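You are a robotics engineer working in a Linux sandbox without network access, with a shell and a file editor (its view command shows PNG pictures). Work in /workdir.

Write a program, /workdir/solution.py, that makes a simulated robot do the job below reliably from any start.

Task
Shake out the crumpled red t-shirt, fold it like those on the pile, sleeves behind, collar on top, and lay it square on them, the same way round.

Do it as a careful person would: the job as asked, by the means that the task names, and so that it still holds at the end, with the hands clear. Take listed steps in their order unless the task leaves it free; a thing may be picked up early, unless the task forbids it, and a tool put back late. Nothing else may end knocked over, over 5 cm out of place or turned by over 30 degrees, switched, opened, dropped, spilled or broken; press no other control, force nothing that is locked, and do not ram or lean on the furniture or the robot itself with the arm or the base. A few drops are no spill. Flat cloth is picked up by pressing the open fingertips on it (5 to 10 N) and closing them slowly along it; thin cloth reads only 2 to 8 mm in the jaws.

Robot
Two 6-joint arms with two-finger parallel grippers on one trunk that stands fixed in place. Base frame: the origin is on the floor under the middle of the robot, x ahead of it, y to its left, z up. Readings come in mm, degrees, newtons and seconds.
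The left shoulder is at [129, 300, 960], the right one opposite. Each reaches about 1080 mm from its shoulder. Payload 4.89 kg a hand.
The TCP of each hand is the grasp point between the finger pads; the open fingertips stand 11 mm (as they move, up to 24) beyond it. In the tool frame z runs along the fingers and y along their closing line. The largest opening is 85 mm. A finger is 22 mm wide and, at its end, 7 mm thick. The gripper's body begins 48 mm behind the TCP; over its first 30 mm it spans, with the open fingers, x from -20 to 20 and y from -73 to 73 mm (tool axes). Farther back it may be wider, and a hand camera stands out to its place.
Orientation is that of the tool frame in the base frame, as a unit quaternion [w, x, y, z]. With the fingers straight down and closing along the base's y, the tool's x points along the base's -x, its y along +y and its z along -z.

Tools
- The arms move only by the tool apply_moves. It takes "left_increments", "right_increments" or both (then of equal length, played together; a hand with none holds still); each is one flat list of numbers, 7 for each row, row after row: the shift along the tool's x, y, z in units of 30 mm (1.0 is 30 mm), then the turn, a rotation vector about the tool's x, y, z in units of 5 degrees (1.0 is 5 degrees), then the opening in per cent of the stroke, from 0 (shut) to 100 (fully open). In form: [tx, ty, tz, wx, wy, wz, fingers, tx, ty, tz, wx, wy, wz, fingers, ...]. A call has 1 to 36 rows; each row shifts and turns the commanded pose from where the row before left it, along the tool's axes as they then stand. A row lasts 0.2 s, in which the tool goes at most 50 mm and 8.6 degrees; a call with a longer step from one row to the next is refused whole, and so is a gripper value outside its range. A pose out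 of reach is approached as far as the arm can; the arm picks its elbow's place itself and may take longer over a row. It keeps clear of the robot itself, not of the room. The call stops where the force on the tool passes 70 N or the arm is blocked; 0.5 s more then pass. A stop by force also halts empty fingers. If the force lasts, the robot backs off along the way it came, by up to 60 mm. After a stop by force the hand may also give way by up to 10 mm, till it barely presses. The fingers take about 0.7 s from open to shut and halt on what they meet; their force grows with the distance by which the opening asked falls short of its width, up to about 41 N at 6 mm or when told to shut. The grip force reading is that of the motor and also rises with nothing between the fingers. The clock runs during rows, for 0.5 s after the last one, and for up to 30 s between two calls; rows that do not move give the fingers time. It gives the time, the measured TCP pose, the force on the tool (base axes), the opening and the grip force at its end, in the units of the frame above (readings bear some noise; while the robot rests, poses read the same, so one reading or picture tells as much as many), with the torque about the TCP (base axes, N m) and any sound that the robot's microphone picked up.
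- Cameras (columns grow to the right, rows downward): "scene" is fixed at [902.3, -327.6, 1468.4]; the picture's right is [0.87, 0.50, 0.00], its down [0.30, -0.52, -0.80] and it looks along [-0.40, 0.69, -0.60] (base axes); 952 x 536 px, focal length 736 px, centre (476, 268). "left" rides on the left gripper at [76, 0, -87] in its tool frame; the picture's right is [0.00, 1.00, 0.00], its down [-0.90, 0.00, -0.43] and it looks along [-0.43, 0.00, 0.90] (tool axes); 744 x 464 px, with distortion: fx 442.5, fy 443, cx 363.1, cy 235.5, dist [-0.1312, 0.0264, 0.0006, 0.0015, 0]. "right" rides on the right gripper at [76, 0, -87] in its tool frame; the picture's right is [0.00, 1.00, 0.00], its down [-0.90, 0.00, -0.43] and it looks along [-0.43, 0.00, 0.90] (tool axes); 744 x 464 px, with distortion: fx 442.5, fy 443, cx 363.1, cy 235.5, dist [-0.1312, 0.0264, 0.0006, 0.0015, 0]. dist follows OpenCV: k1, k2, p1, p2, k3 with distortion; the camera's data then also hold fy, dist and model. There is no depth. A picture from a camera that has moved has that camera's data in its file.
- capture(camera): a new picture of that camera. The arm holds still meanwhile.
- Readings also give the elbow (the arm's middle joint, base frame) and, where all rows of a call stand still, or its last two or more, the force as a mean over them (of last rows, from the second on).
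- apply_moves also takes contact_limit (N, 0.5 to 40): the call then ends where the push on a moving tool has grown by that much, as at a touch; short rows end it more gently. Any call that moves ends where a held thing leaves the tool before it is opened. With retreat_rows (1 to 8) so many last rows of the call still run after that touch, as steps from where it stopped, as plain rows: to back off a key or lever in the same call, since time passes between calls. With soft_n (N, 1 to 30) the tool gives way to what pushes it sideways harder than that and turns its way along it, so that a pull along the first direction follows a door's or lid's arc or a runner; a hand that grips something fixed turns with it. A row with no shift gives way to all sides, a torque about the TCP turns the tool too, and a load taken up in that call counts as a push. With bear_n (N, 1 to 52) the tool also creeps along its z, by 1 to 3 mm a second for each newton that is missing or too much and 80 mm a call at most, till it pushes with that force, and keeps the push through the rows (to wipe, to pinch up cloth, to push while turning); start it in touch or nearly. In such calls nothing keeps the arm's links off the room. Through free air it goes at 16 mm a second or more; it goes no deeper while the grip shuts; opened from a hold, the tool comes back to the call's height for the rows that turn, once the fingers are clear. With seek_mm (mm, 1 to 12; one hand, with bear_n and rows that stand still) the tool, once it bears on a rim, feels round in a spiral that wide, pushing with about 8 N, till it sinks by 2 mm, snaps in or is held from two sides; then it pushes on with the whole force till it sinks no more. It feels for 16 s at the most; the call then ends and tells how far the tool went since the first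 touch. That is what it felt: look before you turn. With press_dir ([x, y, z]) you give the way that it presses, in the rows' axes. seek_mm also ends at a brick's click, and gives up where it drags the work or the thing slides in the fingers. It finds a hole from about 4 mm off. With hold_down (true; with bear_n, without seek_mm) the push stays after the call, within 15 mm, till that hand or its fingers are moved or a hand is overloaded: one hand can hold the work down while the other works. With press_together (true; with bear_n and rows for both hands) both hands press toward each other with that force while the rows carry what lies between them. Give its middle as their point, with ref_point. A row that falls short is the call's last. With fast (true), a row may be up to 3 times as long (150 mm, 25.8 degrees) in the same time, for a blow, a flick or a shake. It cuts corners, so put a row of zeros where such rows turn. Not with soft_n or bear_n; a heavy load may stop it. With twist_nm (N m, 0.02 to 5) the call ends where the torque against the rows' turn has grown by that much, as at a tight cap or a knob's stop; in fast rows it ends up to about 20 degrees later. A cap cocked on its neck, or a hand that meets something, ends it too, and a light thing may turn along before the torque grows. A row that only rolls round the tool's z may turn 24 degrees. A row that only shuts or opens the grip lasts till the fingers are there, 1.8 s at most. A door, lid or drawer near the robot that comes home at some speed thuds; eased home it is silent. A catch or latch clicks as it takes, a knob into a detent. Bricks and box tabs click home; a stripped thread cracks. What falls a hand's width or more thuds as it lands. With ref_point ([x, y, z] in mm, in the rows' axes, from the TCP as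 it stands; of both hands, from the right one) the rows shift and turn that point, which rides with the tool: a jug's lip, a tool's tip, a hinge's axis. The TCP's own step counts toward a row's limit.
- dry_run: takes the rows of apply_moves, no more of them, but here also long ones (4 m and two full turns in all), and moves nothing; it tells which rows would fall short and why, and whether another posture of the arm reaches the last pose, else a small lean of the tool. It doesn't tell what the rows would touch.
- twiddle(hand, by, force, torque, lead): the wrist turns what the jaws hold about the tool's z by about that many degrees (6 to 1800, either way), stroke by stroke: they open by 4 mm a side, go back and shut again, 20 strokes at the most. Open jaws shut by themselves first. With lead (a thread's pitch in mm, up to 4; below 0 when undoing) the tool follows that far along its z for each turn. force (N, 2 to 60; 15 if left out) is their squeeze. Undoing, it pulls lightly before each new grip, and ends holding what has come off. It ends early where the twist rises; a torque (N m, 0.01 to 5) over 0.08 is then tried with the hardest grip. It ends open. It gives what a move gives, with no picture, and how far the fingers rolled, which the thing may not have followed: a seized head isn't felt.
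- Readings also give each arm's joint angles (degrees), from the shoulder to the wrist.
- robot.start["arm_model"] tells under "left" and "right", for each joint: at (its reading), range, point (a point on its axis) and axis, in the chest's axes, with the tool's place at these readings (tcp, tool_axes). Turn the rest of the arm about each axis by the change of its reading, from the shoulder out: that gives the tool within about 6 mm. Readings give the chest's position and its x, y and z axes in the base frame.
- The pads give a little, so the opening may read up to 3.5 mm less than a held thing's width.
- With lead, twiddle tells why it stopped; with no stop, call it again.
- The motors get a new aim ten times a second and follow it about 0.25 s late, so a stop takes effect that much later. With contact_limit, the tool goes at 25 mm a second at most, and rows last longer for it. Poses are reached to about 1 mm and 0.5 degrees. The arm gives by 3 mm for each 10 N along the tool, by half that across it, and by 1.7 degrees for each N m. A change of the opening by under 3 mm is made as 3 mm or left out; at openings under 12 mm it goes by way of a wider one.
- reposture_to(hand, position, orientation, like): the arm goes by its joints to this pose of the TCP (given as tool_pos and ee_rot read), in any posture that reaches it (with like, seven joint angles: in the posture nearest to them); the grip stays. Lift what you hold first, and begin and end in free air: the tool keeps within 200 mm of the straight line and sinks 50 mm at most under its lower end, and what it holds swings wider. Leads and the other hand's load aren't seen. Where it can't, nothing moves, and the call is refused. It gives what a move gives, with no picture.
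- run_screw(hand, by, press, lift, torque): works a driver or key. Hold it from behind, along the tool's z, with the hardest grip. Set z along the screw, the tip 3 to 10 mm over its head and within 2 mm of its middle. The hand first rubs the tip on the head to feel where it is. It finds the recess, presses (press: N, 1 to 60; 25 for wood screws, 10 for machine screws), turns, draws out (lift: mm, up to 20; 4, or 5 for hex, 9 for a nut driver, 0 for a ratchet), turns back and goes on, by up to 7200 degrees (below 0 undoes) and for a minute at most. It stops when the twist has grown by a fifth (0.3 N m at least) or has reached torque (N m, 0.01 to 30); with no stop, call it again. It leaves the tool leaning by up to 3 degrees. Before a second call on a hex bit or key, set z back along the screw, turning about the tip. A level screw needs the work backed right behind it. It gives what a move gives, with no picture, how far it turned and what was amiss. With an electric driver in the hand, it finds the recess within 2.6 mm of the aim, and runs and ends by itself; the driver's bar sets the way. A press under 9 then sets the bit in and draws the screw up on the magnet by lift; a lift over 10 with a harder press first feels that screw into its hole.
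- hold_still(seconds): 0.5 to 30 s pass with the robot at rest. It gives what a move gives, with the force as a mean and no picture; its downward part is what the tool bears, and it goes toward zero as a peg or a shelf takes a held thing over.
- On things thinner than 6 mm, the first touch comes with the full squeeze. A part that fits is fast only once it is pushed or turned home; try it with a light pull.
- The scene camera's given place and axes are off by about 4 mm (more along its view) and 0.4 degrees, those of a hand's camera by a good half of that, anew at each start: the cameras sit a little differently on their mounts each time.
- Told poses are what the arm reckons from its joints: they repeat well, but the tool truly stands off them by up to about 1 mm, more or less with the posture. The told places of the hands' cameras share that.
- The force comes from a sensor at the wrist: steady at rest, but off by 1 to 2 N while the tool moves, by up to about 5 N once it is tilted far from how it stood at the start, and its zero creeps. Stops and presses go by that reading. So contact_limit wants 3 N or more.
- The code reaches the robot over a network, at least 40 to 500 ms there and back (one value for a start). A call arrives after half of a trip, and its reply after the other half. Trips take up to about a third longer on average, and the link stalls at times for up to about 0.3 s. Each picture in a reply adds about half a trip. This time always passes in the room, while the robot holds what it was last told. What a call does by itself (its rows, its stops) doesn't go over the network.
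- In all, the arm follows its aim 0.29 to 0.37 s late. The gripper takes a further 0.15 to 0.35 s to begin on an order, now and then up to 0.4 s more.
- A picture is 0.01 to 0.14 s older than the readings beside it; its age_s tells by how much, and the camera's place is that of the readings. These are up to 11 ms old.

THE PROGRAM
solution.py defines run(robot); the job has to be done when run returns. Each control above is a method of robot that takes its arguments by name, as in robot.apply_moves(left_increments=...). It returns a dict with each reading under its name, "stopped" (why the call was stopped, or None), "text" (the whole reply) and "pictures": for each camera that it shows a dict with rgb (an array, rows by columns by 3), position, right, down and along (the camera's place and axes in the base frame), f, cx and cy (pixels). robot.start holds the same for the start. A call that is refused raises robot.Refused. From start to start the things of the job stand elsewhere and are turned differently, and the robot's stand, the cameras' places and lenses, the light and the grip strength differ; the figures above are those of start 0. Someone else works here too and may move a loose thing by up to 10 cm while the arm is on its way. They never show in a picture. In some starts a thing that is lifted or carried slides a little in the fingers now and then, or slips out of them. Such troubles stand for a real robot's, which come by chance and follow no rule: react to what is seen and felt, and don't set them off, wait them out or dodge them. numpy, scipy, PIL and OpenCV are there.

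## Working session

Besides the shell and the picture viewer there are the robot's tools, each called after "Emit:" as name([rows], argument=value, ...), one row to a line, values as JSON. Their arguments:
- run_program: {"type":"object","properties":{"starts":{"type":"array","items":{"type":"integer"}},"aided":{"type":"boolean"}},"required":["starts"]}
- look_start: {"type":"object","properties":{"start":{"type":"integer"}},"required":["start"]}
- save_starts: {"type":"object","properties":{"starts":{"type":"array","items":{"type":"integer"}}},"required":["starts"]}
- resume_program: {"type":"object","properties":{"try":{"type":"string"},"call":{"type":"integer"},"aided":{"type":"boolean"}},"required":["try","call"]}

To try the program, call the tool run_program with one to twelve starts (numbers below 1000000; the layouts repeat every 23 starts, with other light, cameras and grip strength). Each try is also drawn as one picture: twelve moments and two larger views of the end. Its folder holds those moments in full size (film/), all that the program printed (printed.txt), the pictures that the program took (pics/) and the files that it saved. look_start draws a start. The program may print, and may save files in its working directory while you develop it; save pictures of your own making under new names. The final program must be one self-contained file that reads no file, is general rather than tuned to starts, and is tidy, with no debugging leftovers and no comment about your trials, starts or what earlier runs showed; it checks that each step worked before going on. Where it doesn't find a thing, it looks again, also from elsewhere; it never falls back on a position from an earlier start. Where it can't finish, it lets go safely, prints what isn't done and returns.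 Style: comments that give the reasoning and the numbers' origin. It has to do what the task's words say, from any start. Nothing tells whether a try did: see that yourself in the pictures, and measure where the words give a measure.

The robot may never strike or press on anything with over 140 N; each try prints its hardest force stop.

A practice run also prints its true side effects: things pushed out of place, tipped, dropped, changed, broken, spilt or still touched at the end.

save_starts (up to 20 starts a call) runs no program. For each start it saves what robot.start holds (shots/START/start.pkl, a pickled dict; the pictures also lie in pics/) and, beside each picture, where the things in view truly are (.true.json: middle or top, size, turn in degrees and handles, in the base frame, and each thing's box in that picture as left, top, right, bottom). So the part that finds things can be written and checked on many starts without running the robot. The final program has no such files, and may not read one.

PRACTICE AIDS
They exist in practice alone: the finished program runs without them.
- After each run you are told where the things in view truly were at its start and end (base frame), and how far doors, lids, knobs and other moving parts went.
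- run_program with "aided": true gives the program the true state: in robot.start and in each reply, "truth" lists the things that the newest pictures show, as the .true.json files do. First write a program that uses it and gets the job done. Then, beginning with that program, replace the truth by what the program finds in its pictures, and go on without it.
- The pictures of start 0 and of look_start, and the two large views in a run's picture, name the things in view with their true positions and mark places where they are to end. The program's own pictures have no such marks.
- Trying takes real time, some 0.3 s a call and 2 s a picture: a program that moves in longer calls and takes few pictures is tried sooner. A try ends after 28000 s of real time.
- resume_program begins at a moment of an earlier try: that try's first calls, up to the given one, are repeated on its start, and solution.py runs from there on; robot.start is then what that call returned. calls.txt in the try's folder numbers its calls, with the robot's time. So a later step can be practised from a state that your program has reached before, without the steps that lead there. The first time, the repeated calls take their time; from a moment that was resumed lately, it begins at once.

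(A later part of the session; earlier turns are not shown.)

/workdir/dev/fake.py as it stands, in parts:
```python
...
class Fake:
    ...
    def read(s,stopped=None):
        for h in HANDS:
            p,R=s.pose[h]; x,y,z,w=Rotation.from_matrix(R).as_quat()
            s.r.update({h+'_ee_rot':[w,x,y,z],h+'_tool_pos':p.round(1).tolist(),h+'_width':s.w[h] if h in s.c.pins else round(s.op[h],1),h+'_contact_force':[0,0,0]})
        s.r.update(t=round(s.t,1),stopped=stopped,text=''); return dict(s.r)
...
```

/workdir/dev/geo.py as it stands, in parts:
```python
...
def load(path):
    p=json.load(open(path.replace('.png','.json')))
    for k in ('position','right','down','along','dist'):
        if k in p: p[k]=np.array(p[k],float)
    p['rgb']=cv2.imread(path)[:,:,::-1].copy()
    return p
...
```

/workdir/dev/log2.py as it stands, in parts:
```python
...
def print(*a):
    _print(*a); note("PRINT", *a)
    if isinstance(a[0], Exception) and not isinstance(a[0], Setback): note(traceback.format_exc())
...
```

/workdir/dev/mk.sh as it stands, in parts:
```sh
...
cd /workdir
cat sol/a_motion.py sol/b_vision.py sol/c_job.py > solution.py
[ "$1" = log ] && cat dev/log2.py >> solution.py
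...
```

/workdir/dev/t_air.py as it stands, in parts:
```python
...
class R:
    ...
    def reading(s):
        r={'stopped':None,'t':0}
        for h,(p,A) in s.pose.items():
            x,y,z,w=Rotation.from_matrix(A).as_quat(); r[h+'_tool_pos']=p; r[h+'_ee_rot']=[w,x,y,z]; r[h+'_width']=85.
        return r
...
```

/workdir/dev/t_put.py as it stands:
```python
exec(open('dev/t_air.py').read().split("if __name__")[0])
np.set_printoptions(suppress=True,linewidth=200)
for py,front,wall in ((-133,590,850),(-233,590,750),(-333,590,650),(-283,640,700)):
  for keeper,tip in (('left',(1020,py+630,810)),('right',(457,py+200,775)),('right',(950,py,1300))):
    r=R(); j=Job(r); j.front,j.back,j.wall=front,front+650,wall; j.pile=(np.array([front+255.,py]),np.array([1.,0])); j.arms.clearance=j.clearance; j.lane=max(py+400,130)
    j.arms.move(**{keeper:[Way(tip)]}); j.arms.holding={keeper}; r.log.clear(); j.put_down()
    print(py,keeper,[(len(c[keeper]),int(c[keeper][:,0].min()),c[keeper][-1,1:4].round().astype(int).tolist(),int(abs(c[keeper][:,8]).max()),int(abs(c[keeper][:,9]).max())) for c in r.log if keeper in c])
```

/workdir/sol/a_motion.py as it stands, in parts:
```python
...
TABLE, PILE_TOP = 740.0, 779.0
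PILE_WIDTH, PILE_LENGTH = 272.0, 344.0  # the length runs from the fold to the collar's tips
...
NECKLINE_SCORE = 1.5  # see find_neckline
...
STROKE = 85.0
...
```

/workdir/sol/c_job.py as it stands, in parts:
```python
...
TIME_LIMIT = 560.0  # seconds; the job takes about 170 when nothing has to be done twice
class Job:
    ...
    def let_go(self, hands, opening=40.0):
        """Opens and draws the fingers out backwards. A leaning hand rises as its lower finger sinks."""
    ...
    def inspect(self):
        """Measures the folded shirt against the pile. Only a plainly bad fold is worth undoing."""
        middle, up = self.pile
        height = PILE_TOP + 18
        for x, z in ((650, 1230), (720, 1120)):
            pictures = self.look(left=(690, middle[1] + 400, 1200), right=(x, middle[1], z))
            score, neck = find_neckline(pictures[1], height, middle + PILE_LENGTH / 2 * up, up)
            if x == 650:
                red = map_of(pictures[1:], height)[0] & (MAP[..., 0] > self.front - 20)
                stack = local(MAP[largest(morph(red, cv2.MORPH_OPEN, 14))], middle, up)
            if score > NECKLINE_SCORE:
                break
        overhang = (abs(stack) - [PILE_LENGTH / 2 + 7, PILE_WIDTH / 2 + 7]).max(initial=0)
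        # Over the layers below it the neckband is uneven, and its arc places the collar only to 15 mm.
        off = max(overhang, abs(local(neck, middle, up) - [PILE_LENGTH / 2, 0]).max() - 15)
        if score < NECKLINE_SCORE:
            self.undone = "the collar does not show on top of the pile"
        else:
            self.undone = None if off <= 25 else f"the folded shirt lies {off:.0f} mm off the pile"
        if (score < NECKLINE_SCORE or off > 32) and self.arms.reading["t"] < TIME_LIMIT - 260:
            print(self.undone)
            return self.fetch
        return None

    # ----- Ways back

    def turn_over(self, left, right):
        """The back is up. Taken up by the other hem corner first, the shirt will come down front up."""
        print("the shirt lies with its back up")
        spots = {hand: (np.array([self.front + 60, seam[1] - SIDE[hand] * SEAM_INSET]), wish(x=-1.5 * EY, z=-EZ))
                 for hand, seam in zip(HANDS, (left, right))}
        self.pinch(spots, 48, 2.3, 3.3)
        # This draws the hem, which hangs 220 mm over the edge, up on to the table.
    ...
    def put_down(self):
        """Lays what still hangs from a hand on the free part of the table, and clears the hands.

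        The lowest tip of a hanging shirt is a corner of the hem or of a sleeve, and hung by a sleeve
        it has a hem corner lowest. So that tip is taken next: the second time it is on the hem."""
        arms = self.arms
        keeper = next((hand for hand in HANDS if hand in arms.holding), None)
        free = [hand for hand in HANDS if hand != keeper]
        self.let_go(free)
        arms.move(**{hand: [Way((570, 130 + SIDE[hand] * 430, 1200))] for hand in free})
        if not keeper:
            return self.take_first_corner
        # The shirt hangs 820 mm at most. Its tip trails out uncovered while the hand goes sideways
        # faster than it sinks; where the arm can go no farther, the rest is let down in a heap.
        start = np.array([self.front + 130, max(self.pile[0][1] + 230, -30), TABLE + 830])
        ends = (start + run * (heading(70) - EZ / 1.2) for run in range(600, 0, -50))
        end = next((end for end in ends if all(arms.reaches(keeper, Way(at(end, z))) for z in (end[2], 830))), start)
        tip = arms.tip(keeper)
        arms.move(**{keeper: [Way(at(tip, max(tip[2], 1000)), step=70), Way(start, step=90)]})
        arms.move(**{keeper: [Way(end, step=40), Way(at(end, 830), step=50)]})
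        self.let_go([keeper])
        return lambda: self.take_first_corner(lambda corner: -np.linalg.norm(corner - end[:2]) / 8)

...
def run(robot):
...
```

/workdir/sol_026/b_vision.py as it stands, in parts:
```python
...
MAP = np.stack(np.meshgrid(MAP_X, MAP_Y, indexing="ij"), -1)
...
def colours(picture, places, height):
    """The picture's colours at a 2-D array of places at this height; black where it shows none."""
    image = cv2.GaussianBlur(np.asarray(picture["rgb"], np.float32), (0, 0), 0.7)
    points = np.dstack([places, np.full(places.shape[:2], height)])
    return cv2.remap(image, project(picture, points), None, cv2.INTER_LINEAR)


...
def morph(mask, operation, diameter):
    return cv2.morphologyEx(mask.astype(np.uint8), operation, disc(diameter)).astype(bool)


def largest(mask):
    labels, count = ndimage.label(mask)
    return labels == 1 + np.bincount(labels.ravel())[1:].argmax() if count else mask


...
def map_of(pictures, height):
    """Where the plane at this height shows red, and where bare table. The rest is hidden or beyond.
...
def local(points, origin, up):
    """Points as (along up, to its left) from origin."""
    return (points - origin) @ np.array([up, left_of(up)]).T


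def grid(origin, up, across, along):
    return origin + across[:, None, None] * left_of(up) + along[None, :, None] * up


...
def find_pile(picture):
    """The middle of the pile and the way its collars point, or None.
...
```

Emit:
run_program(starts=[0,3,5,7,11,20], aided=true)

```text
start 0: the program ran to its end; ended at 115 s after 43 calls; force stops 0; side effects: work shirt is still touched; picture: runs/029_start0/film.png
truly, at the start (base frame, mm): red t-shirt middle [758.0, 295.0, 774.0], its own corners (two of the hem, then the upper outer ends) [[867.0, 195.0, 742.0], [879.0, 365.0, 742.0], [770.0, 276.0, 777.0], [700.0, 189.0, 789.0]], the middle of its top edge [769.0, 349.0, 802.0], 15% lying open; folded red t-shirt middle [851.0, -233.0, 769.0], turned -89.0 degrees; folded red t-shirt middle [857.0, -228.0, 749.0], turned -91.0 degrees
truly, at the end (base frame, mm): red t-shirt middle [780.0, 127.0, 1145.0], its own corners (two of the hem, then the upper outer ends) [[731.0, -14.0, 1451.0], [774.0, 359.0, 1478.0], [840.0, 334.0, 922.0], [748.0, 27.0, 987.0]], the middle of its top edge [815.0, 57.0, 847.0], 12% lying open
Not done: the shirt is not folded.

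start 3: the program ran to its end; ended at 97 s after 39 calls; force stops 0; side effects: work shirt is still touched; picture: runs/029_start3/film.png
truly, at the start (base frame, mm): red t-shirt middle [760.0, 278.0, 774.0], its own corners (two of the hem, then the upper outer ends) [[894.0, 215.0, 742.0], [856.0, 380.0, 742.0], [777.0, 263.0, 777.0], [736.0, 160.0, 790.0]], the middle of its top edge [755.0, 333.0, 802.0], 15% lying open
truly, at the end (base frame, mm): red t-shirt middle [765.0, 146.0, 1124.0], its own corners (two of the hem, then the upper outer ends) [[761.0, -10.0, 1462.0], [755.0, 348.0, 1426.0], [753.0, 324.0, 908.0], [732.0, -51.0, 944.0]], the middle of its top edge [778.0, 161.0, 817.0], 11% lying open
Not done: the shirt is not folded.

start 5: the program ran to its end; ended at 193 s after 71 calls; force stops 0; side effects: none; picture: runs/029_start5/film.png
truly, at the start (base frame, mm): red t-shirt middle [799.0, 234.0, 774.0], its own corners (two of the hem, then the upper outer ends) [[873.0, 106.0, 742.0], [936.0, 264.0, 742.0], [804.0, 212.0, 777.0], [712.0, 151.0, 790.0]], the middle of its top edge [826.0, 282.0, 802.0], 15% lying open; folded red t-shirt middle [901.0, -283.0, 769.0], turned -89.0 degrees; folded red t-shirt middle [907.0, -278.0, 749.0], turned -91.0 degrees
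truly, at the end (base frame, mm): red t-shirt middle [882.0, 299.0, 758.0], its own corners (two of the hem, then the upper outer ends) [[868.0, 281.0, 793.0], [1006.0, 505.0, 782.0], [919.0, 270.0, 741.0], [868.0, 115.0, 741.0]], the middle of its top edge [819.0, 67.0, 742.0], 29% lying open
the corner is no longer where it was seen
Not done: the shirt is not folded.

start 7: the program ran to its end; ended at 139 s after 52 calls; force stops 0; side effects: work shirt is still touched; picture: runs/029_start7/film.png
truly, at the start (base frame, mm): red t-shirt middle [799.0, 338.0, 774.0], its own corners (two of the hem, then the upper outer ends) [[861.0, 204.0, 742.0], [939.0, 355.0, 742.0], [803.0, 316.0, 777.0], [705.0, 264.0, 789.0]], the middle of its top edge [831.0, 384.0, 802.0], 15% lying open; folded red t-shirt middle [851.0, -133.0, 769.0], turned -89.0 degrees; folded red t-shirt middle [857.0, -128.0, 749.0], turned -91.0 degrees
truly, at the end (base frame, mm): red t-shirt middle [768.0, 254.0, 1123.0], its own corners (two of the hem, then the upper outer ends) [[756.0, 448.0, 1477.0], [733.0, 87.0, 1465.0], [793.0, 48.0, 926.0], [801.0, 463.0, 918.0]], the middle of its top edge [754.0, 216.0, 815.0], 10% lying open
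the second hem corner does not show
Not done: the shirt is not folded.

start 11: the program ran to its end; ended at 178 s after 67 calls; force stops 0; side effects: none; picture: runs/029_start11/film.png
truly, at the start (base frame, mm): red t-shirt middle [757.0, 326.0, 774.0], its own corners (two of the hem, then the upper outer ends) [[805.0, 186.0, 742.0], [897.0, 328.0, 742.0], [758.0, 303.0, 777.0], [655.0, 261.0, 789.0]], the middle of its top edge [793.0, 368.0, 802.0], 16% lying open; folded red t-shirt middle [851.0, -182.0, 769.0], turned -89.0 degrees; folded red t-shirt middle [857.0, -178.0, 749.0], turned -91.0 degrees
truly, at the end (base frame, mm): red t-shirt middle [865.0, 485.0, 762.0], its own corners (two of the hem, then the upper outer ends) [[718.0, 240.0, 742.0], [808.0, 204.0, 742.0], [928.0, 514.0, 769.0], [903.0, 532.0, 779.0]], the middle of its top edge [911.0, 674.0, 799.0], 30% lying open
the second hem corner does not show
the second hem corner does not show
Not done: the shirt is not folded.

start 20: the program ran to its end; ended at 151 s after 57 calls; force stops 0; side effects: work shirt is still touched; picture: runs/029_start20/film.png
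truly, at the start (base frame, mm): red t-shirt middle [743.0, 140.0, 774.0], its own corners (two of the hem, then the upper outer ends) [[845.0, 33.0, 742.0], [870.0, 201.0, 742.0], [754.0, 120.0, 777.0], [678.0, 39.0, 789.0]], the middle of its top edge [759.0, 193.0, 802.0], 15% lying open
truly, at the end (base frame, mm): red t-shirt middle [775.0, 95.0, 1140.0], its own corners (two of the hem, then the upper outer ends) [[741.0, -49.0, 1465.0], [767.0, 314.0, 1490.0], [771.0, 346.0, 922.0], [762.0, -55.0, 992.0]], the middle of its top edge [788.0, 45.0, 827.0], 11% lying open
Not done: the shirt is not folded.
```

```bash
cd /workdir && cp final_026.py solution.py; for s in 0 3 5 7 11 20; do echo "== $s"; grep "TRUTH\|WRONG\|BOTH\|PRINT\|FAULT\|short by\|Error" runs/029_start$s/log.txt | cut -c1-200; done
```

```text
== 0
[9 t=20.0 r=387 n=5] put_down/let_go L [749,249,790] 7.7 [0,0,5] R [630,-200,1368] 40.3 [-20,-20,0]  right hand out of reach, approached as far as the arm can: row 5 (row 5: joint 3 at its end (1 is a
TRUTH pinch left [835. 190.] [972,491,741] [842,190,742] [768,294,741] [885,510,818] neck [900,584,741] L [650,300,1290]
TRUTH pinch right [668. 177.] [667,172,751] [1036,396,813] [825,-58,742] [812,-277,798] neck [1054,-268,757] L [1020,402,810]
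BOTH CORNERS
TRUTH end [731,-14,1451] [774,359,1478] [815,366,921] [726,-1,985] neck [819,60,848] L [760,352,1470]
PRINT Not done: the shirt is not folded.
== 3
[9 t=17.1 r=357 n=5] put_down/let_go L [763,229,790] 10.4 [-1,-1,4] R [630,-200,1369] 40.0 [20,0,-30]  right hand out of reach, approached as far as the arm can: row 5 (row 5: joint 3 at its end (1 is
TRUTH pinch left [858. 249.] [988,520,741] [853,285,742] [775,305,741] [920,510,796] neck [849,570,742] L [650,300,1290]
TRUTH pinch right [599. 307.] [648,322,743] [1009,375,771] [887,-68,766] [611,-181,763] neck [979,-249,783] L [1020,399,810]
BOTH CORNERS
TRUTH end [761,-10,1462] [755,348,1426] [766,344,907] [737,-59,944] neck [781,160,817] L [760,349,1470]
PRINT Not done: the shirt is not folded.
== 5
[10 t=20.3 r=373 n=5] put_down/let_go L [815,174,781] 4.8 [0,-1,6] R [628,-199,1368] 40.0 [-0,1,-1]  right hand out of reach, approached as far as the arm can: row 5 (row 5: joint 3 at its end (1 is a
TRUTH pinch left [735. 309.] [1011,605,742] [940,368,742] [777,309,748] [923,439,816] neck [876,571,744] L [650,300,1290]
WRONG CORNER: lay-out skipped
[23 t=57.5 r=908 n=5] put_down/let_go L [762,317,767] 5.6 [-1,-0,5] R [630,-202,1367] 40.4 [50,60,-70]  right hand out of reach, approached as far as the arm can: row 5 (row 5: joint 3 at its end (1 i
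TRUTH pinch left [817. 223.] [851,129,742] [824,359,763] [984,529,783] [845,226,741] neck [875,498,743] L [650,300,1290]
PRINT the corner is no longer where it was seen
TRUTH pinch left [818. 223.] [851,129,742] [824,359,763] [984,529,783] [845,226,741] neck [875,498,743] L [650,300,1290]
WRONG CORNER: lay-out skipped
[41 t=101.7 r=1330 n=5] put_down/let_go L [837,238,768] 6.8 [-1,-0,3] R [629,-200,1371] 40.4 [10,40,50]  right hand out of reach, approached as far as the arm can: row 5 (row 5: joint 3 at its end (1 
TRUTH pinch left [825.  20.] [822,273,756] [827,21,742] [866,155,741] [980,512,806] neck [1005,395,742] L [650,300,1290]
PRINT Not done: the shirt is not folded.
== 7
[9 t=19.0 r=352 n=5] put_down/let_go L [820,389,786] 7.6 [0,0,4] R [629,-200,1368] 40.0 [-50,-10,50]  right hand out of reach, approached as far as the arm can: row 5 (row 5: joint 3 at its end (1 is 
TRUTH pinch left [809. 287.] [796,301,753] [778,308,742] [965,709,741] [798,625,777] neck [969,679,822] L [650,300,1290]
PRINT the second hem corner does not show
TRUTH pinch right [786. 177.] [1020,500,817] [790,183,750] [967,-189,799] [920,24,757] neck [981,-143,781] L [1020,500,810]
BOTH CORNERS
TRUTH end [756,448,1477] [733,87,1465] [783,45,927] [784,481,918] neck [747,216,815] L [760,450,1470]
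PRINT Not done: the shirt is not folded.
== 11
[9 t=20.2 r=461 n=5] put_down/let_go L [718,333,786] 6.4 [-1,-1,4] R [629,-200,1368] 40.5 [-20,-80,50]  right hand out of reach, approached as far as the arm can: row 5 (row 5: joint 3 at its end (1 i
TRUTH pinch left [696. 273.] [851,318,757] [761,259,742] [865,345,741] [879,556,791] neck [911,622,743] L [650,300,1290]
PRINT the second hem corner does not show
PRINT the second hem corner does not show
TRUTH pinch left [832. 151.] [971,495,765] [959,622,770] [907,331,762] [756,317,741] neck [789,245,746] L [650,300,1290]
WRONG CORNER: lay-out skipped
[61 t=158.1 r=1904 n=5] put_down/let_go L [817,162,768] 4.3 [-0,1,3] R [629,-201,1371] 40.5 [-10,-30,40]  right hand out of reach, approached as far as the arm can: row 5 (row 5: joint 3 at its end (1
PRINT Not done: the shirt is not folded.
== 20
[10 t=20.3 r=263 n=5] put_down/let_go L [807,160,776] 9.7 [-0,1,7] R [629,-198,1369] 40.3 [-20,40,30]  right hand out of reach, approached as far as the arm can: row 5 (row 5: joint 3 at its end (1 is
TRUTH pinch left [738. 310.] [949,549,741] [962,587,766] [917,501,816] [788,299,751] neck [902,506,802] L [650,300,1290]
WRONG CORNER: lay-out skipped
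[23 t=55.6 r=866 n=5] put_down/let_go L [760,327,766] 2.5 [-1,1,5] R [630,-202,1368] 40.0 [-10,-70,-10]  right hand out of reach, approached as far as the arm can: row 5 (row 5: joint 3 at its end (1 
TRUTH pinch left [831.  94.] [761,271,804] [830,93,748] [781,238,741] [949,515,791] neck [938,460,753] L [650,300,1290]
TRUTH pinch right [610. 165.] [624,164,748] [1034,299,823] [825,-141,741] [696,-277,782] neck [1019,-376,788] L [1020,297,810]
BOTH CORNERS
TRUTH end [741,-49,1465] [767,314,1490] [769,338,920] [758,-57,992] neck [791,45,827] L [760,310,1470]
PRINT Not done: the shirt is not folded.
```

```bash
cd /workdir && python3 - <<'E'
import glob,json,subprocess,re
A=[]
for s in (0,3,5,7,11,20):
    fs=sorted(glob.glob(f'runs/029_start{s}/pics/*_left.png'))[2:]
    for f in fs:
        p=json.load(open(f[:-4]+'.json'))
        if p['position'][2]>1300: A.append(f+':560:1120:-80:780')
print(len(A))
subprocess.run(['python3','dev/o.py','out/a.png','2.25','4']+A)
E
for s in 5 11; do echo == $s; grep "rate_corner\|TRUTH\|PRINT" runs/029_start$s/log.txt | cut -c1-120; done
```

```text
11
== 5
     rate_corner (17.4 [735,309] [95,32])
     rate_corner (24.0 [1041,639] [-25,-97])
     rate_corner (17.4 [1086,543] [-97,-22])
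     rate_corner (19.2 [989,658] [-44,-90])
     rate_corner (25.8 [808,295] [-56,83])
     rate_corner (12.8 [929,338] [-14,99])
     rate_corner (21.6 [1031,394] [-84,55])
TRUTH pinch left [735. 309.] [1011,605,742] [940,368,742] [777,309,748] [923,439,816] neck [876,571,744] L [650,300,1290
     rate_corner (17.7 [1072,636] [-81,-59])
     rate_corner (28.7 [1096,552] [-74,-67])
     rate_corner (31.6 [853,131] [63,77])
     rate_corner (23.3 [959,624] [78,-62])
     rate_corner (17.8 [817,223] [81,59])
     rate_corner (23.5 [839,434] [99,-17])
     rate_corner (19.1 [886,559] [78,-63])
     rate_corner (28.1 [915,124] [-20,98])
TRUTH pinch left [817. 223.] [851,129,742] [824,359,763] [984,529,783] [845,226,741] neck [875,498,743] L [650,300,1290]
PRINT the corner is no longer where it was seen
     rate_corner (31.5 [853,131] [64,76])
     rate_corner (26.5 [959,624] [79,-61])
     rate_corner (19.7 [1094,612] [-60,-80])
     rate_corner (18.7 [1009,639] [-38,-92])
     rate_corner (18.2 [818,223] [80,60])
     rate_corner (22.9 [839,434] [99,-16])
     rate_corner (20.2 [888,562] [76,-65])
     rate_corner (27.8 [915,124] [-18,98])
TRUTH pinch left [818. 223.] [851,129,742] [824,359,763] [984,529,783] [845,226,741] neck [875,498,743] L [650,300,1290]
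     rate_corner (2.3 [825,20] [44,90])
     rate_corner (7.7 [945,58] [-82,57])
     rate_corner (27.0 [1000,606] [-1,-100])
TRUTH pinch left [825.  20.] [822,273,756] [827,21,742] [866,155,741] [980,512,806] neck [1005,395,742] L [650,300,1290]
PRINT Not done: the shirt is not folded.
== 11
     rate_corner (18.4 [696,273] [98,22])
     rate_corner (8.9 [1021,716] [-68,-73])
     rate_corner (8.2 [1047,643] [-100,3])
     rate_corner (13.7 [934,327] [-83,56])
     rate_corner (17.2 [899,728] [47,-88])
TRUTH pinch left [696. 273.] [851,318,757] [761,259,742] [865,345,741] [879,556,791] neck [911,622,743] L [650,300,1290]
PRINT the second hem corner does not show
PRINT the second hem corner does not show
     rate_corner (12.2 [1015,699] [-90,-43])
     rate_corner (17.6 [832,151] [-55,83])
TRUTH pinch left [832. 151.] [971,495,765] [959,622,770] [907,331,762] [756,317,741] neck [789,245,746] L [650,300,1290]
PRINT Not done: the shirt is not folded.
```

View /workdir/out/a.png

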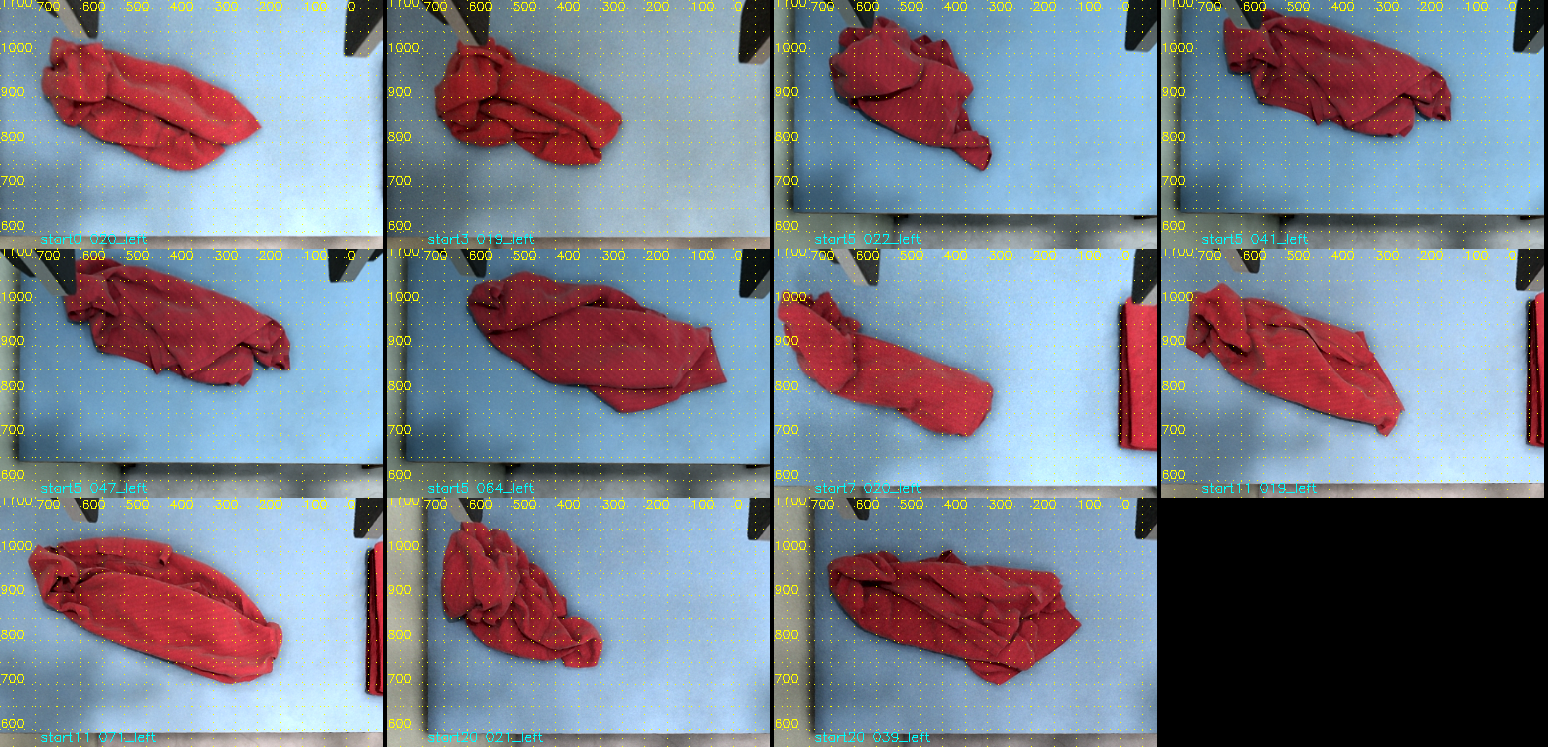

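```bash
cd /workdir && cat > dev/t_strip.py <<'E'
import sys, glob; sys.path.insert(0,'dev')
import geo, numpy as np
exec(open('sol/a_motion.py').read()+open('sol/b_vision.py').read())
for d in sorted(glob.glob('runs/02[456]_start*'))+sorted(glob.glob('runs/01[678]_start*')):
    if d[-2:] in ('66','28'): continue
    fs=sorted(glob.glob(d+'/pics/*_right.png'))
    p1=geo.load(fs[-1]); r=find_pile(geo.load(fs[1]))
    middle,up=r
    out=[]
    for side in (1,-1):
        rgb=colours(p1,grid(middle,up,side*np.array([PILE_WIDTH/2-22,PILE_WIDTH/2-75]),np.arange(-130.,131,10)),PILE_TOP+8)
        ratio=rgb[0]/rgb[1]
        out.append('R %.2f G %.2f / q25 %.2f'%(np.median(ratio[:,0]),np.median(ratio[:,1]),np.percentile(ratio[:,1],25)))
    print(d[5:],*out,sep=' | ')
E
python3 dev/t_strip.py
```

```text
024_start44 | R 0.96 G 0.95 / q25 0.93 | R 0.92 G 0.97 / q25 0.93
024_start45 | R 0.98 G 1.03 / q25 0.98 | R 1.01 G 1.04 / q25 1.01
024_start46 | R 1.00 G 0.99 / q25 0.98 | R 1.04 G 1.01 / q25 1.00
024_start47 | R 1.01 G 1.05 / q25 1.00 | R 1.01 G 1.03 / q25 1.00
024_start53 | R 0.99 G 0.97 / q25 0.91 | R 1.02 G 1.08 / q25 1.01
024_start54 | R 0.98 G 0.97 / q25 0.93 | R 1.04 G 1.04 / q25 1.00
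025_start49 | R 0.96 G 0.96 / q25 0.91 | R 0.98 G 0.96 / q25 0.93
025_start50 | R 1.01 G 1.02 / q25 0.98 | R 1.03 G 1.03 / q25 0.99
025_start56 | R 0.95 G 0.96 / q25 0.92 | R 1.01 G 0.99 / q25 0.96
025_start57 | R 0.97 G 0.98 / q25 0.96 | R 1.03 G 1.02 / q25 1.01
025_start60 | R 0.99 G 1.00 / q25 0.98 | R 1.02 G 1.04 / q25 1.00
025_start74 | R 0.99 G 0.98 / q25 0.96 | R 1.02 G 1.02 / q25 1.00
026_start48 | R 0.97 G 0.98 / q25 0.97 | R 0.99 G 0.99 / q25 0.94
026_start52 | R 1.03 G 0.98 / q25 0.94 | R 0.96 G 0.79 / q25 0.76
026_start55 | R 0.99 G 0.97 / q25 0.95 | R 1.02 G 0.98 / q25 0.96
026_start58 | R 0.98 G 0.98 / q25 0.95 | R 1.02 G 1.07 / q25 1.02
026_start59 | R 1.00 G 0.95 / q25 0.93 | R 1.06 G 1.00 / q25 0.97
026_start61 | R 1.00 G 1.04 / q25 1.01 | R 1.07 G 1.04 / q25 1.02
026_start63 | R 0.99 G 1.01 / q25 0.98 | R 1.03 G 1.00 / q25 0.96
026_start64 | R 0.99 G 0.97 / q25 0.93 | R 1.02 G 1.03 / q25 0.99
026_start65 | R 0.93 G 0.99 / q25 0.91 | R 1.00 G 0.98 / q25 0.93
026_start76 | R 0.96 G 0.99 / q25 0.97 | R 1.03 G 1.04 / q25 1.02
026_start97 | R 0.97 G 0.98 / q25 0.93 | R 1.03 G 1.05 / q25 0.96
016_start25 | R 0.97 G 0.99 / q25 0.97 | R 0.99 G 1.00 / q25 0.94
016_start30 | R 1.03 G 1.03 / q25 1.00 | R 1.04 G 1.01 / q25 0.99
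016_start33 | R 0.98 G 0.98 / q25 0.95 | R 1.00 G 1.02 / q25 0.99
016_start37 | R 1.03 G 1.02 / q25 0.99 | R 1.03 G 1.07 / q25 1.01
016_start43 | R 1.02 G 1.03 / q25 1.01 | R 1.05 G 1.09 / q25 1.08
017_start27 | R 1.01 G 1.00 / q25 0.97 | R 1.01 G 1.02 / q25 0.96
017_start29 | R 1.00 G 1.01 / q25 0.98 | R 1.02 G 1.00 / q25 0.97
017_start32 | R 1.00 G 0.95 / q25 0.95 | R 1.02 G 1.04 / q25 0.93
017_start34 | R 0.96 G 0.94 / q25 0.93 | R 1.02 G 0.98 / q25 0.96
017_start35 | R 1.00 G 0.95 / q25 0.93 | R 0.98 G 0.96 / q25 0.91
017_start51 | R 1.04 G 1.02 / q25 0.99 | R 1.01 G 1.04 / q25 0.98
018_start36 | R 0.97 G 0.98 / q25 0.96 | R 1.00 G 1.03 / q25 0.98
018_start38 | R 1.00 G 0.99 / q25 0.97 | R 1.03 G 1.06 / q25 1.00
018_start39 | R 0.99 G 0.99 / q25 0.96 | R 1.02 G 1.04 / q25 1.01
018_start40 | R 0.99 G 1.02 / q25 1.01 | R 1.03 G 1.06 / q25 0.99
018_start41 | R 1.01 G 0.99 / q25 0.97 | R 1.03 G 1.01 / q25 0.97
018_start42 | R 0.98 G 0.96 / q25 0.94 | R 0.98 G 0.98 / q25 0.95
```

```bash
cd /workdir && python3 - <<'E'
def edit(p, pairs):
    s=open(p).read()
    for a,b in pairs:
        assert s.count(a)==1,(p,a,s.count(a))
        s=s.replace(a,b)
    open(p,'w').write(s)
s=open('sol/b_vision.py').read().rstrip('\n')+'''


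def pile_shows(picture, middle, up):
    """Whether the pile shows beside the shirt, 25 mm in from either side. Its red is a fifth deeper."""
    strips = np.array([-1, 1, -0.5, 0.5]) * (PILE_WIDTH / 2 - 25)
    rgb = colours(picture, grid(middle, up, strips, np.arange(-130.0, 131.0, 10)), PILE_TOP + 8)
    paleness = np.median(rgb[..., 1] / (rgb[..., 0] + 1), 1)
    return (paleness[:2] < 0.88 * paleness[2:]).any()

'''
open('sol/b_vision.py','w').write(s)
s=open('sol/c_job.py').read()
a=s.index("            if x == 650:\n"); b=s.index("    # ----- Ways back")
s=s[:a]+'''            if x == 650:
                red = map_of(pictures[1:], height)[0] & (MAP[..., 0] > self.front - 20)
                stack = local(MAP[largest(morph(red, cv2.MORPH_OPEN, 14))], middle, up)
                narrow = pile_shows(pictures[1], middle, up)
            if score > NECKLINE_SCORE:
                break
        overhang = (abs(stack) - [PILE_LENGTH / 2 + 7, PILE_WIDTH / 2 + 7]).max(initial=0)
        # Over the layers below it the neckband is uneven, and its arc places the collar only to 15 mm.
        off = max(overhang, abs(local(neck, middle, up) - [PILE_LENGTH / 2, 0]).max() - 15)
        if score < NECKLINE_SCORE:
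            self.undone = "the collar does not show on top of the pile"
        elif narrow:
            self.undone = "the folded shirt does not cover the pile"
        else:
            self.undone = None if off <= 25 else f"the folded shirt lies {off:.0f} mm off the pile"
        # Taking the shirt off and folding it anew needs some 260 s.
        if (score < NECKLINE_SCORE or narrow or off > 32) and self.arms.reading["t"] < TIME_LIMIT - 260:
            print(self.undone)
            return self.fetch
        return None

'''+s[b:]
open('sol/c_job.py','w').write(s)
edit('sol/c_job.py',[("        self.let_go(free)\n","        self.let_go([hand for hand in free if arms.opening[hand] < STROKE])\n")])
E
tail -c 300 sol_026/b_vision.py | cat -A | tail -3; head -3 sol/c_job.py | cat -A
cat > dev/t_strip.py <<'E'
import sys, glob; sys.path.insert(0,'dev')
import geo, numpy as np
exec(open('sol/a_motion.py').read()+open('sol/b_vision.py').read())
o=[]
for d in sorted(glob.glob('runs/02[456]_start*'))+sorted(glob.glob('runs/01[678]_start*')):
    if d[-2:] in ('66','28'): continue
    fs=sorted(glob.glob(d+'/pics/*_right.png'))
    p1=geo.load(fs[-1]); middle,up=find_pile(geo.load(fs[1]))
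    strips = np.array([-1, 1, -0.5, 0.5]) * (PILE_WIDTH / 2 - 25)
    rgb = colours(p1, grid(middle, up, strips, np.arange(-130.0, 131.0, 10)), PILE_TOP + 8)
    pl = np.median(rgb[..., 1] / (rgb[..., 0] + 1), 1)
    o.append('%s:%.2f%s'%(d[-2:],(pl[:2]/pl[2:]).min(),'*'*int(pile_shows(p1,middle,up))))
print(*o)
E
python3 dev/t_strip.py; python3 dev/t_put.py | head -2; dev/mk.sh log; dev/ff.sh "20 5" 2>&1 | cut -c1-200; dev/ff.sh "0 11" slip=0.01 brk=0.05 limit=260 2>&1 | cut -c1-160; dev/mk.sh; awk 'length>120' solution.py; grep -n -B3 -A3 "^# The job" solution.py
```

```text
    middle = (near + far) / 2 + 13 * up$
    fits = stray < 8 and abs(np.linalg.norm(far - near) - PILE_LENGTH) < 30$
    return (middle, up) if fits and find_neckline(picture, PILE_TOP, far, up)[0] > NECKLINE_SCORE else None$
$
$
# ---------------------------------------------------------------------------------------------$
44:1.01 45:1.01 46:0.99 47:1.02 53:0.98 54:1.01 49:0.97 50:1.01 56:1.00 57:0.98 60:1.01 74:0.98 48:1.00 52:0.80* 55:0.97 58:1.02 59:0.95 61:1.01 63:1.00 64:0.98 65:1.00 76:1.00 97:1.02 25:0.98 30:0.99 33:0.99 37:1.00 43:1.01 27:1.00 29:0.99 32:0.93 34:0.98 35:0.96 51:1.01 36:1.00 38:0.99 39:1.00 40:0.99 41:0.98 42:0.98
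-133 left [(18, 27, [720, 97, 1570], 13, 25), (27, 24, [925, 661, 830], 12, 25), (5, 59, [915, 658, 910], 1, 24)]
-133 right [(16, 29, [720, 97, 1570], 8, 25), (24, 5, [788, 285, 830], 10, 16), (5, 61, [761, 258, 899], 6, 7)]
== 20
The shirt lies folded on the pile.
start 20: t=124 real=34 x [-174.  170.] y [-147.  156.] neck [167.  32.  12.]
== 5
Not done: the folded shirt lies 30 mm off the pile.
start 5: t=122 real=33 x [-174.  162.] y [-147.  176.] neck [152.  12.  12.]
== 0
  BREAK call 6 0/3
  SLIP left call 11
  BREAK call 13 0/4
  BREAK call 24 0/18
  BREAK call 37 0/2
  SLIP left call 47
  SLIP left call 62
  SLIP left call 88
  BREAK call 109 1/6
  SLIP left call 120
  SLIP right call 154
  SLIP left call 156
the cloth slipped out of the left hand
the right hand did not get the hanging shirt
the right hand did not get the hanging shirt
the cloth slipped out of the left hand
the cloth slipped out of the left hand
the corner is no longer where it was seen
the right hand did not get the hanging shirt
the cloth slipped out of the left hand
the right hand did not get the hanging shirt
the right hand did not get the hanging shirt
the cloth slipped out of the left hand
the cloth slipped out of the right hand
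the cloth slipped out of the left hand
Not done: the shirt is not folded.
start 0: t=247 real=70 x [-72. 252.] y [465. 670.] neck [ 88. 658. -27.]
== 11
  BREAK call 7 5/7
  BREAK call 25 1/7
  SLIP left call 52
  BREAK call 83 5/7
  SLIP right call 101
  SLIP left call 107
  BREAK call 120 0/4
  BREAK call 126 0/2
  SLIP right call 143
  SLIP left call 150
the cloth slipped out of the left hand
the right hand did not get the hanging shirt
the right hand did not get the hanging shirt
the cloth slipped out of the right hand
the cloth slipped out of the left hand
the cloth slipped out of the right hand
the cloth slipped out of the left hand
Not done: the shirt is not folded.
start 11: t=280 real=82 x [-209.   49.] y [251. 566.] neck [-205.  410.  -27.]
568-
569-
570-# ---------------------------------------------------------------------------------------------
571:# The job. Each step checks what it starts from and returns the step that follows.
572-# ---------------------------------------------------------------------------------------------
573-
574-DOWN = wish(z=-0.3 * EZ)
```

```bash
cd /workdir && python3 - <<'E'
s=open('sol/b_vision.py').read().rstrip('\n')+'\n'; open('sol/b_vision.py','w').write(s)
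E
dev/mk.sh; grep -n -B4 "^# The job" solution.py | cut -c1-80; cp -r sol sol_030; cp solution.py final_030.py
```

```text
566-    return (paleness[:2] < 0.88 * paleness[2:]).any()
567-
568-
569-# --------------------------------------------------------------------------
570:# The job. Each step checks what it starts from and returns the step that fo
```

Emit:
run_program(starts=[112,121,100,101,102,103,104,105,106,119,120,122])

```text
start 112: the program ran to its end; ended at 571 s after 221 calls; force stops 0; side effects: none; picture: runs/030_start112/film.png
truly, at the start (base frame, mm): red t-shirt middle [743.0, 140.0, 774.0], its own corners (two of the hem, then the upper outer ends) [[845.0, 33.0, 742.0], [870.0, 201.0, 742.0], [754.0, 120.0, 777.0], [678.0, 39.0, 789.0]], the middle of its top edge [759.0, 193.0, 802.0], 15% lying open
truly, at the end (base frame, mm): red t-shirt middle [896.0, 73.0, 748.0], its own corners (two of the hem, then the upper outer ends) [[868.0, 411.0, 742.0], [1050.0, -36.0, 742.0], [987.0, -74.0, 752.0], [722.0, 332.0, 744.0]], the middle of its top edge [717.0, -48.0, 742.0], 48% lying open
the folded shirt does not cover the pile
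the right hand did not get the hanging shirt
the right hand did not get the hanging shirt
the corner is no longer where it was seen
the cloth slipped out of the left hand
the second hem corner does not show
the second hem corner does not show
the second hem corner does not show
the shirt lies with its back up
Not done: the shirt is not folded.

start 121: the program ran to its end; ended at 171 s after 65 calls; force stops 0; side effects: none; picture: runs/030_start121/film.png
truly, at the start (base frame, mm): red t-shirt middle [822.0, 235.0, 774.0], its own corners (two of the hem, then the upper outer ends) [[929.0, 133.0, 742.0], [945.0, 302.0, 742.0], [833.0, 216.0, 777.0], [762.0, 131.0, 790.0]], the middle of its top edge [834.0, 289.0, 802.0], 15% lying open
truly, at the end (base frame, mm): red t-shirt middle [828.0, -279.0, 792.0], its own corners (two of the hem, then the upper outer ends) [[963.0, -248.0, 782.0], [959.0, -342.0, 783.0], [877.0, -231.0, 780.0], [877.0, -272.0, 784.0]], the middle of its top edge [1019.0, -279.0, 781.0], 29% lying open
The shirt lies folded on the pile.

start 100: the program ran to its end; ended at 200 s after 69 calls; force stops 0; side effects: none; picture: runs/030_start100/film.png
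truly, at the start (base frame, mm): red t-shirt middle [789.0, 181.0, 774.0], its own corners (two of the hem, then the upper outer ends) [[841.0, 43.0, 742.0], [930.0, 188.0, 742.0], [791.0, 159.0, 777.0], [690.0, 114.0, 790.0]], the middle of its top edge [824.0, 224.0, 802.0], 15% lying open
truly, at the end (base frame, mm): red t-shirt middle [832.0, -340.0, 792.0], its own corners (two of the hem, then the upper outer ends) [[967.0, -294.0, 781.0], [990.0, -424.0, 781.0], [867.0, -310.0, 780.0], [887.0, -346.0, 784.0]], the middle of its top edge [1016.0, -340.0, 781.0], 28% lying open
Not done: the folded shirt lies 27 mm off the pile.

start 101: the program ran to its end; ended at 436 s after 157 calls; force stops 0; side effects: none; picture: runs/030_start101/film.png
truly, at the start (base frame, mm): red t-shirt middle [832.0, 321.0, 774.0], its own corners (two of the hem, then the upper outer ends) [[939.0, 219.0, 742.0], [955.0, 388.0, 742.0], [843.0, 302.0, 777.0], [772.0, 217.0, 790.0]], the middle of its top edge [844.0, 375.0, 802.0], 15% lying open; folded red t-shirt middle [851.0, -233.0, 769.0], turned -89.0 degrees; folded red t-shirt middle [857.0, -228.0, 749.0], turned -91.0 degrees
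truly, at the end (base frame, mm): red t-shirt middle [834.0, -218.0, 792.0], its own corners (two of the hem, then the upper outer ends) [[987.0, -135.0, 781.0], [974.0, -251.0, 780.0], [897.0, -160.0, 780.0], [880.0, -252.0, 790.0]], the middle of its top edge [1016.0, -224.0, 781.0], 28% lying open
the cloth slipped out of the left hand
the second hem corner does not show
the second hem corner does not show
The shirt lies folded on the pile.

start 102: the program ran to its end; ended at 173 s after 69 calls; force stops 0; side effects: none; picture: runs/030_start102/film.png
truly, at the start (base frame, mm): red t-shirt middle [843.0, 295.0, 774.0], its own corners (two of the hem, then the upper outer ends) [[941.0, 184.0, 742.0], [971.0, 351.0, 742.0], [852.0, 274.0, 777.0], [774.0, 196.0, 790.0]], the middle of its top edge [860.0, 347.0, 802.0], 15% lying open; folded red t-shirt middle [851.0, -233.0, 769.0], turned -89.0 degrees; folded red t-shirt middle [857.0, -228.0, 749.0], turned -91.0 degrees
truly, at the end (base frame, mm): red t-shirt middle [828.0, -228.0, 791.0], its own corners (two of the hem, then the upper outer ends) [[972.0, -198.0, 781.0], [990.0, -287.0, 781.0], [889.0, -170.0, 780.0], [867.0, -230.0, 784.0]], the middle of its top edge [1009.0, -238.0, 781.0], 28% lying open
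The shirt lies folded on the pile.

start 103: the program ran to its end; ended at 168 s after 69 calls; force stops 0; side effects: none; picture: runs/030_start103/film.png
truly, at the start (base frame, mm): red t-shirt middle [757.0, 326.0, 774.0], its own corners (two of the hem, then the upper outer ends) [[805.0, 185.0, 742.0], [897.0, 328.0, 742.0], [758.0, 303.0, 777.0], [655.0, 261.0, 789.0]], the middle of its top edge [793.0, 368.0, 802.0], 16% lying open; folded red t-shirt middle [851.0, -183.0, 769.0], turned -89.0 degrees
truly, at the end (base frame, mm): red t-shirt middle [842.0, -175.0, 792.0], its own corners (two of the hem, then the upper outer ends) [[984.0, -107.0, 781.0], [975.0, -201.0, 782.0], [931.0, -116.0, 780.0], [868.0, -198.0, 799.0]], the middle of its top edge [1031.0, -175.0, 781.0], 29% lying open
The shirt lies folded on the pile.

start 104: the program ran to its end; ended at 172 s after 65 calls; force stops 0; side effects: none; picture: runs/030_start104/film.png
truly, at the start (base frame, mm): red t-shirt middle [828.0, 308.0, 774.0], its own corners (two of the hem, then the upper outer ends) [[962.0, 244.0, 742.0], [925.0, 410.0, 742.0], [845.0, 293.0, 777.0], [803.0, 190.0, 790.0]], the middle of its top edge [823.0, 363.0, 802.0], 15% lying open
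truly, at the end (base frame, mm): red t-shirt middle [832.0, -227.0, 793.0], its own corners (two of the hem, then the upper outer ends) [[986.0, -178.0, 782.0], [961.0, -253.0, 781.0], [893.0, -175.0, 780.0], [860.0, -256.0, 795.0]], the middle of its top edge [1013.0, -225.0, 782.0], 27% lying open
The shirt lies folded on the pile.

start 105: the program ran to its end; ended at 178 s after 69 calls; force stops 0; side effects: none; picture: runs/030_start105/film.png
truly, at the start (base frame, mm): red t-shirt middle [740.0, 361.0, 774.0], its own corners (two of the hem, then the upper outer ends) [[840.0, 253.0, 742.0], [867.0, 421.0, 742.0], [750.0, 341.0, 777.0], [673.0, 261.0, 790.0]], the middle of its top edge [755.0, 414.0, 802.0], 16% lying open
truly, at the end (base frame, mm): red t-shirt middle [839.0, -180.0, 792.0], its own corners (two of the hem, then the upper outer ends) [[986.0, -128.0, 781.0], [1006.0, -228.0, 780.0], [905.0, -113.0, 780.0], [886.0, -199.0, 786.0]], the middle of its top edge [1014.0, -190.0, 786.0], 27% lying open
The shirt lies folded on the pile.

start 106: the program ran to its end; ended at 165 s after 69 calls; force stops 0; side effects: none; picture: runs/030_start106/film.png
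truly, at the start (base frame, mm): red t-shirt middle [794.0, 136.0, 774.0], its own corners (two of the hem, then the upper outer ends) [[868.0, 8.0, 742.0], [931.0, 166.0, 742.0], [799.0, 114.0, 777.0], [707.0, 53.0, 789.0]], the middle of its top edge [821.0, 184.0, 802.0], 15% lying open
truly, at the end (base frame, mm): red t-shirt middle [825.0, -332.0, 791.0], its own corners (two of the hem, then the upper outer ends) [[978.0, -259.0, 781.0], [955.0, -336.0, 781.0], [888.0, -271.0, 780.0], [860.0, -365.0, 788.0]], the middle of its top edge [1011.0, -324.0, 781.0], 28% lying open
the corner is no longer where it was seen
The shirt lies folded on the pile.

start 119: the program ran to its end; ended at 210 s after 73 calls; force stops 0; side effects: none; picture: runs/030_start119/film.png
truly, at the start (base frame, mm): red t-shirt middle [819.0, 208.0, 774.0], its own corners (two of the hem, then the upper outer ends) [[930.0, 111.0, 742.0], [939.0, 281.0, 742.0], [831.0, 189.0, 777.0], [763.0, 101.0, 789.0]], the middle of its top edge [829.0, 263.0, 802.0], 15% lying open
truly, at the end (base frame, mm): red t-shirt middle [824.0, -278.0, 791.0], its own corners (two of the hem, then the upper outer ends) [[974.0, -217.0, 781.0], [967.0, -302.0, 781.0], [880.0, -211.0, 780.0], [865.0, -288.0, 784.0]], the middle of its top edge [1006.0, -284.0, 781.0], 28% lying open
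The shirt lies folded on the pile.

start 120: the program ran to its end; ended at 170 s after 69 calls; force stops 0; side effects: none; picture: runs/030_start120/film.png
truly, at the start (base frame, mm): red t-shirt middle [799.0, 234.0, 774.0], its own corners (two of the hem, then the upper outer ends) [[873.0, 106.0, 742.0], [936.0, 264.0, 742.0], [804.0, 212.0, 777.0], [712.0, 151.0, 790.0]], the middle of its top edge [826.0, 282.0, 802.0], 15% lying open
truly, at the end (base frame, mm): red t-shirt middle [873.0, -284.0, 792.0], its own corners (two of the hem, then the upper outer ends) [[1027.0, -234.0, 781.0], [1012.0, -317.0, 781.0], [924.0, -223.0, 780.0], [912.0, -281.0, 784.0]], the middle of its top edge [1055.0, -290.0, 781.0], 28% lying open
The shirt lies folded on the pile.

start 122: the program ran to its end; ended at 165 s after 66 calls; force stops 0; side effects: none; picture: runs/030_start122/film.png
truly, at the start (base frame, mm): red t-shirt middle [799.0, 338.0, 774.0], its own corners (two of the hem, then the upper outer ends) [[861.0, 204.0, 742.0], [939.0, 355.0, 742.0], [803.0, 316.0, 777.0], [705.0, 264.0, 789.0]], the middle of its top edge [831.0, 384.0, 802.0], 15% lying open; folded red t-shirt middle [851.0, -133.0, 769.0], turned -89.0 degrees; folded red t-shirt middle [857.0, -128.0, 749.0], turned -91.0 degrees
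truly, at the end (base frame, mm): red t-shirt middle [840.0, -130.0, 792.0], its own corners (two of the hem, then the upper outer ends) [[983.0, -80.0, 784.0], [992.0, -184.0, 780.0], [897.0, -84.0, 780.0], [873.0, -147.0, 784.0]], the middle of its top edge [1024.0, -127.0, 781.0], 28% lying open
The shirt lies folded on the pile.
```

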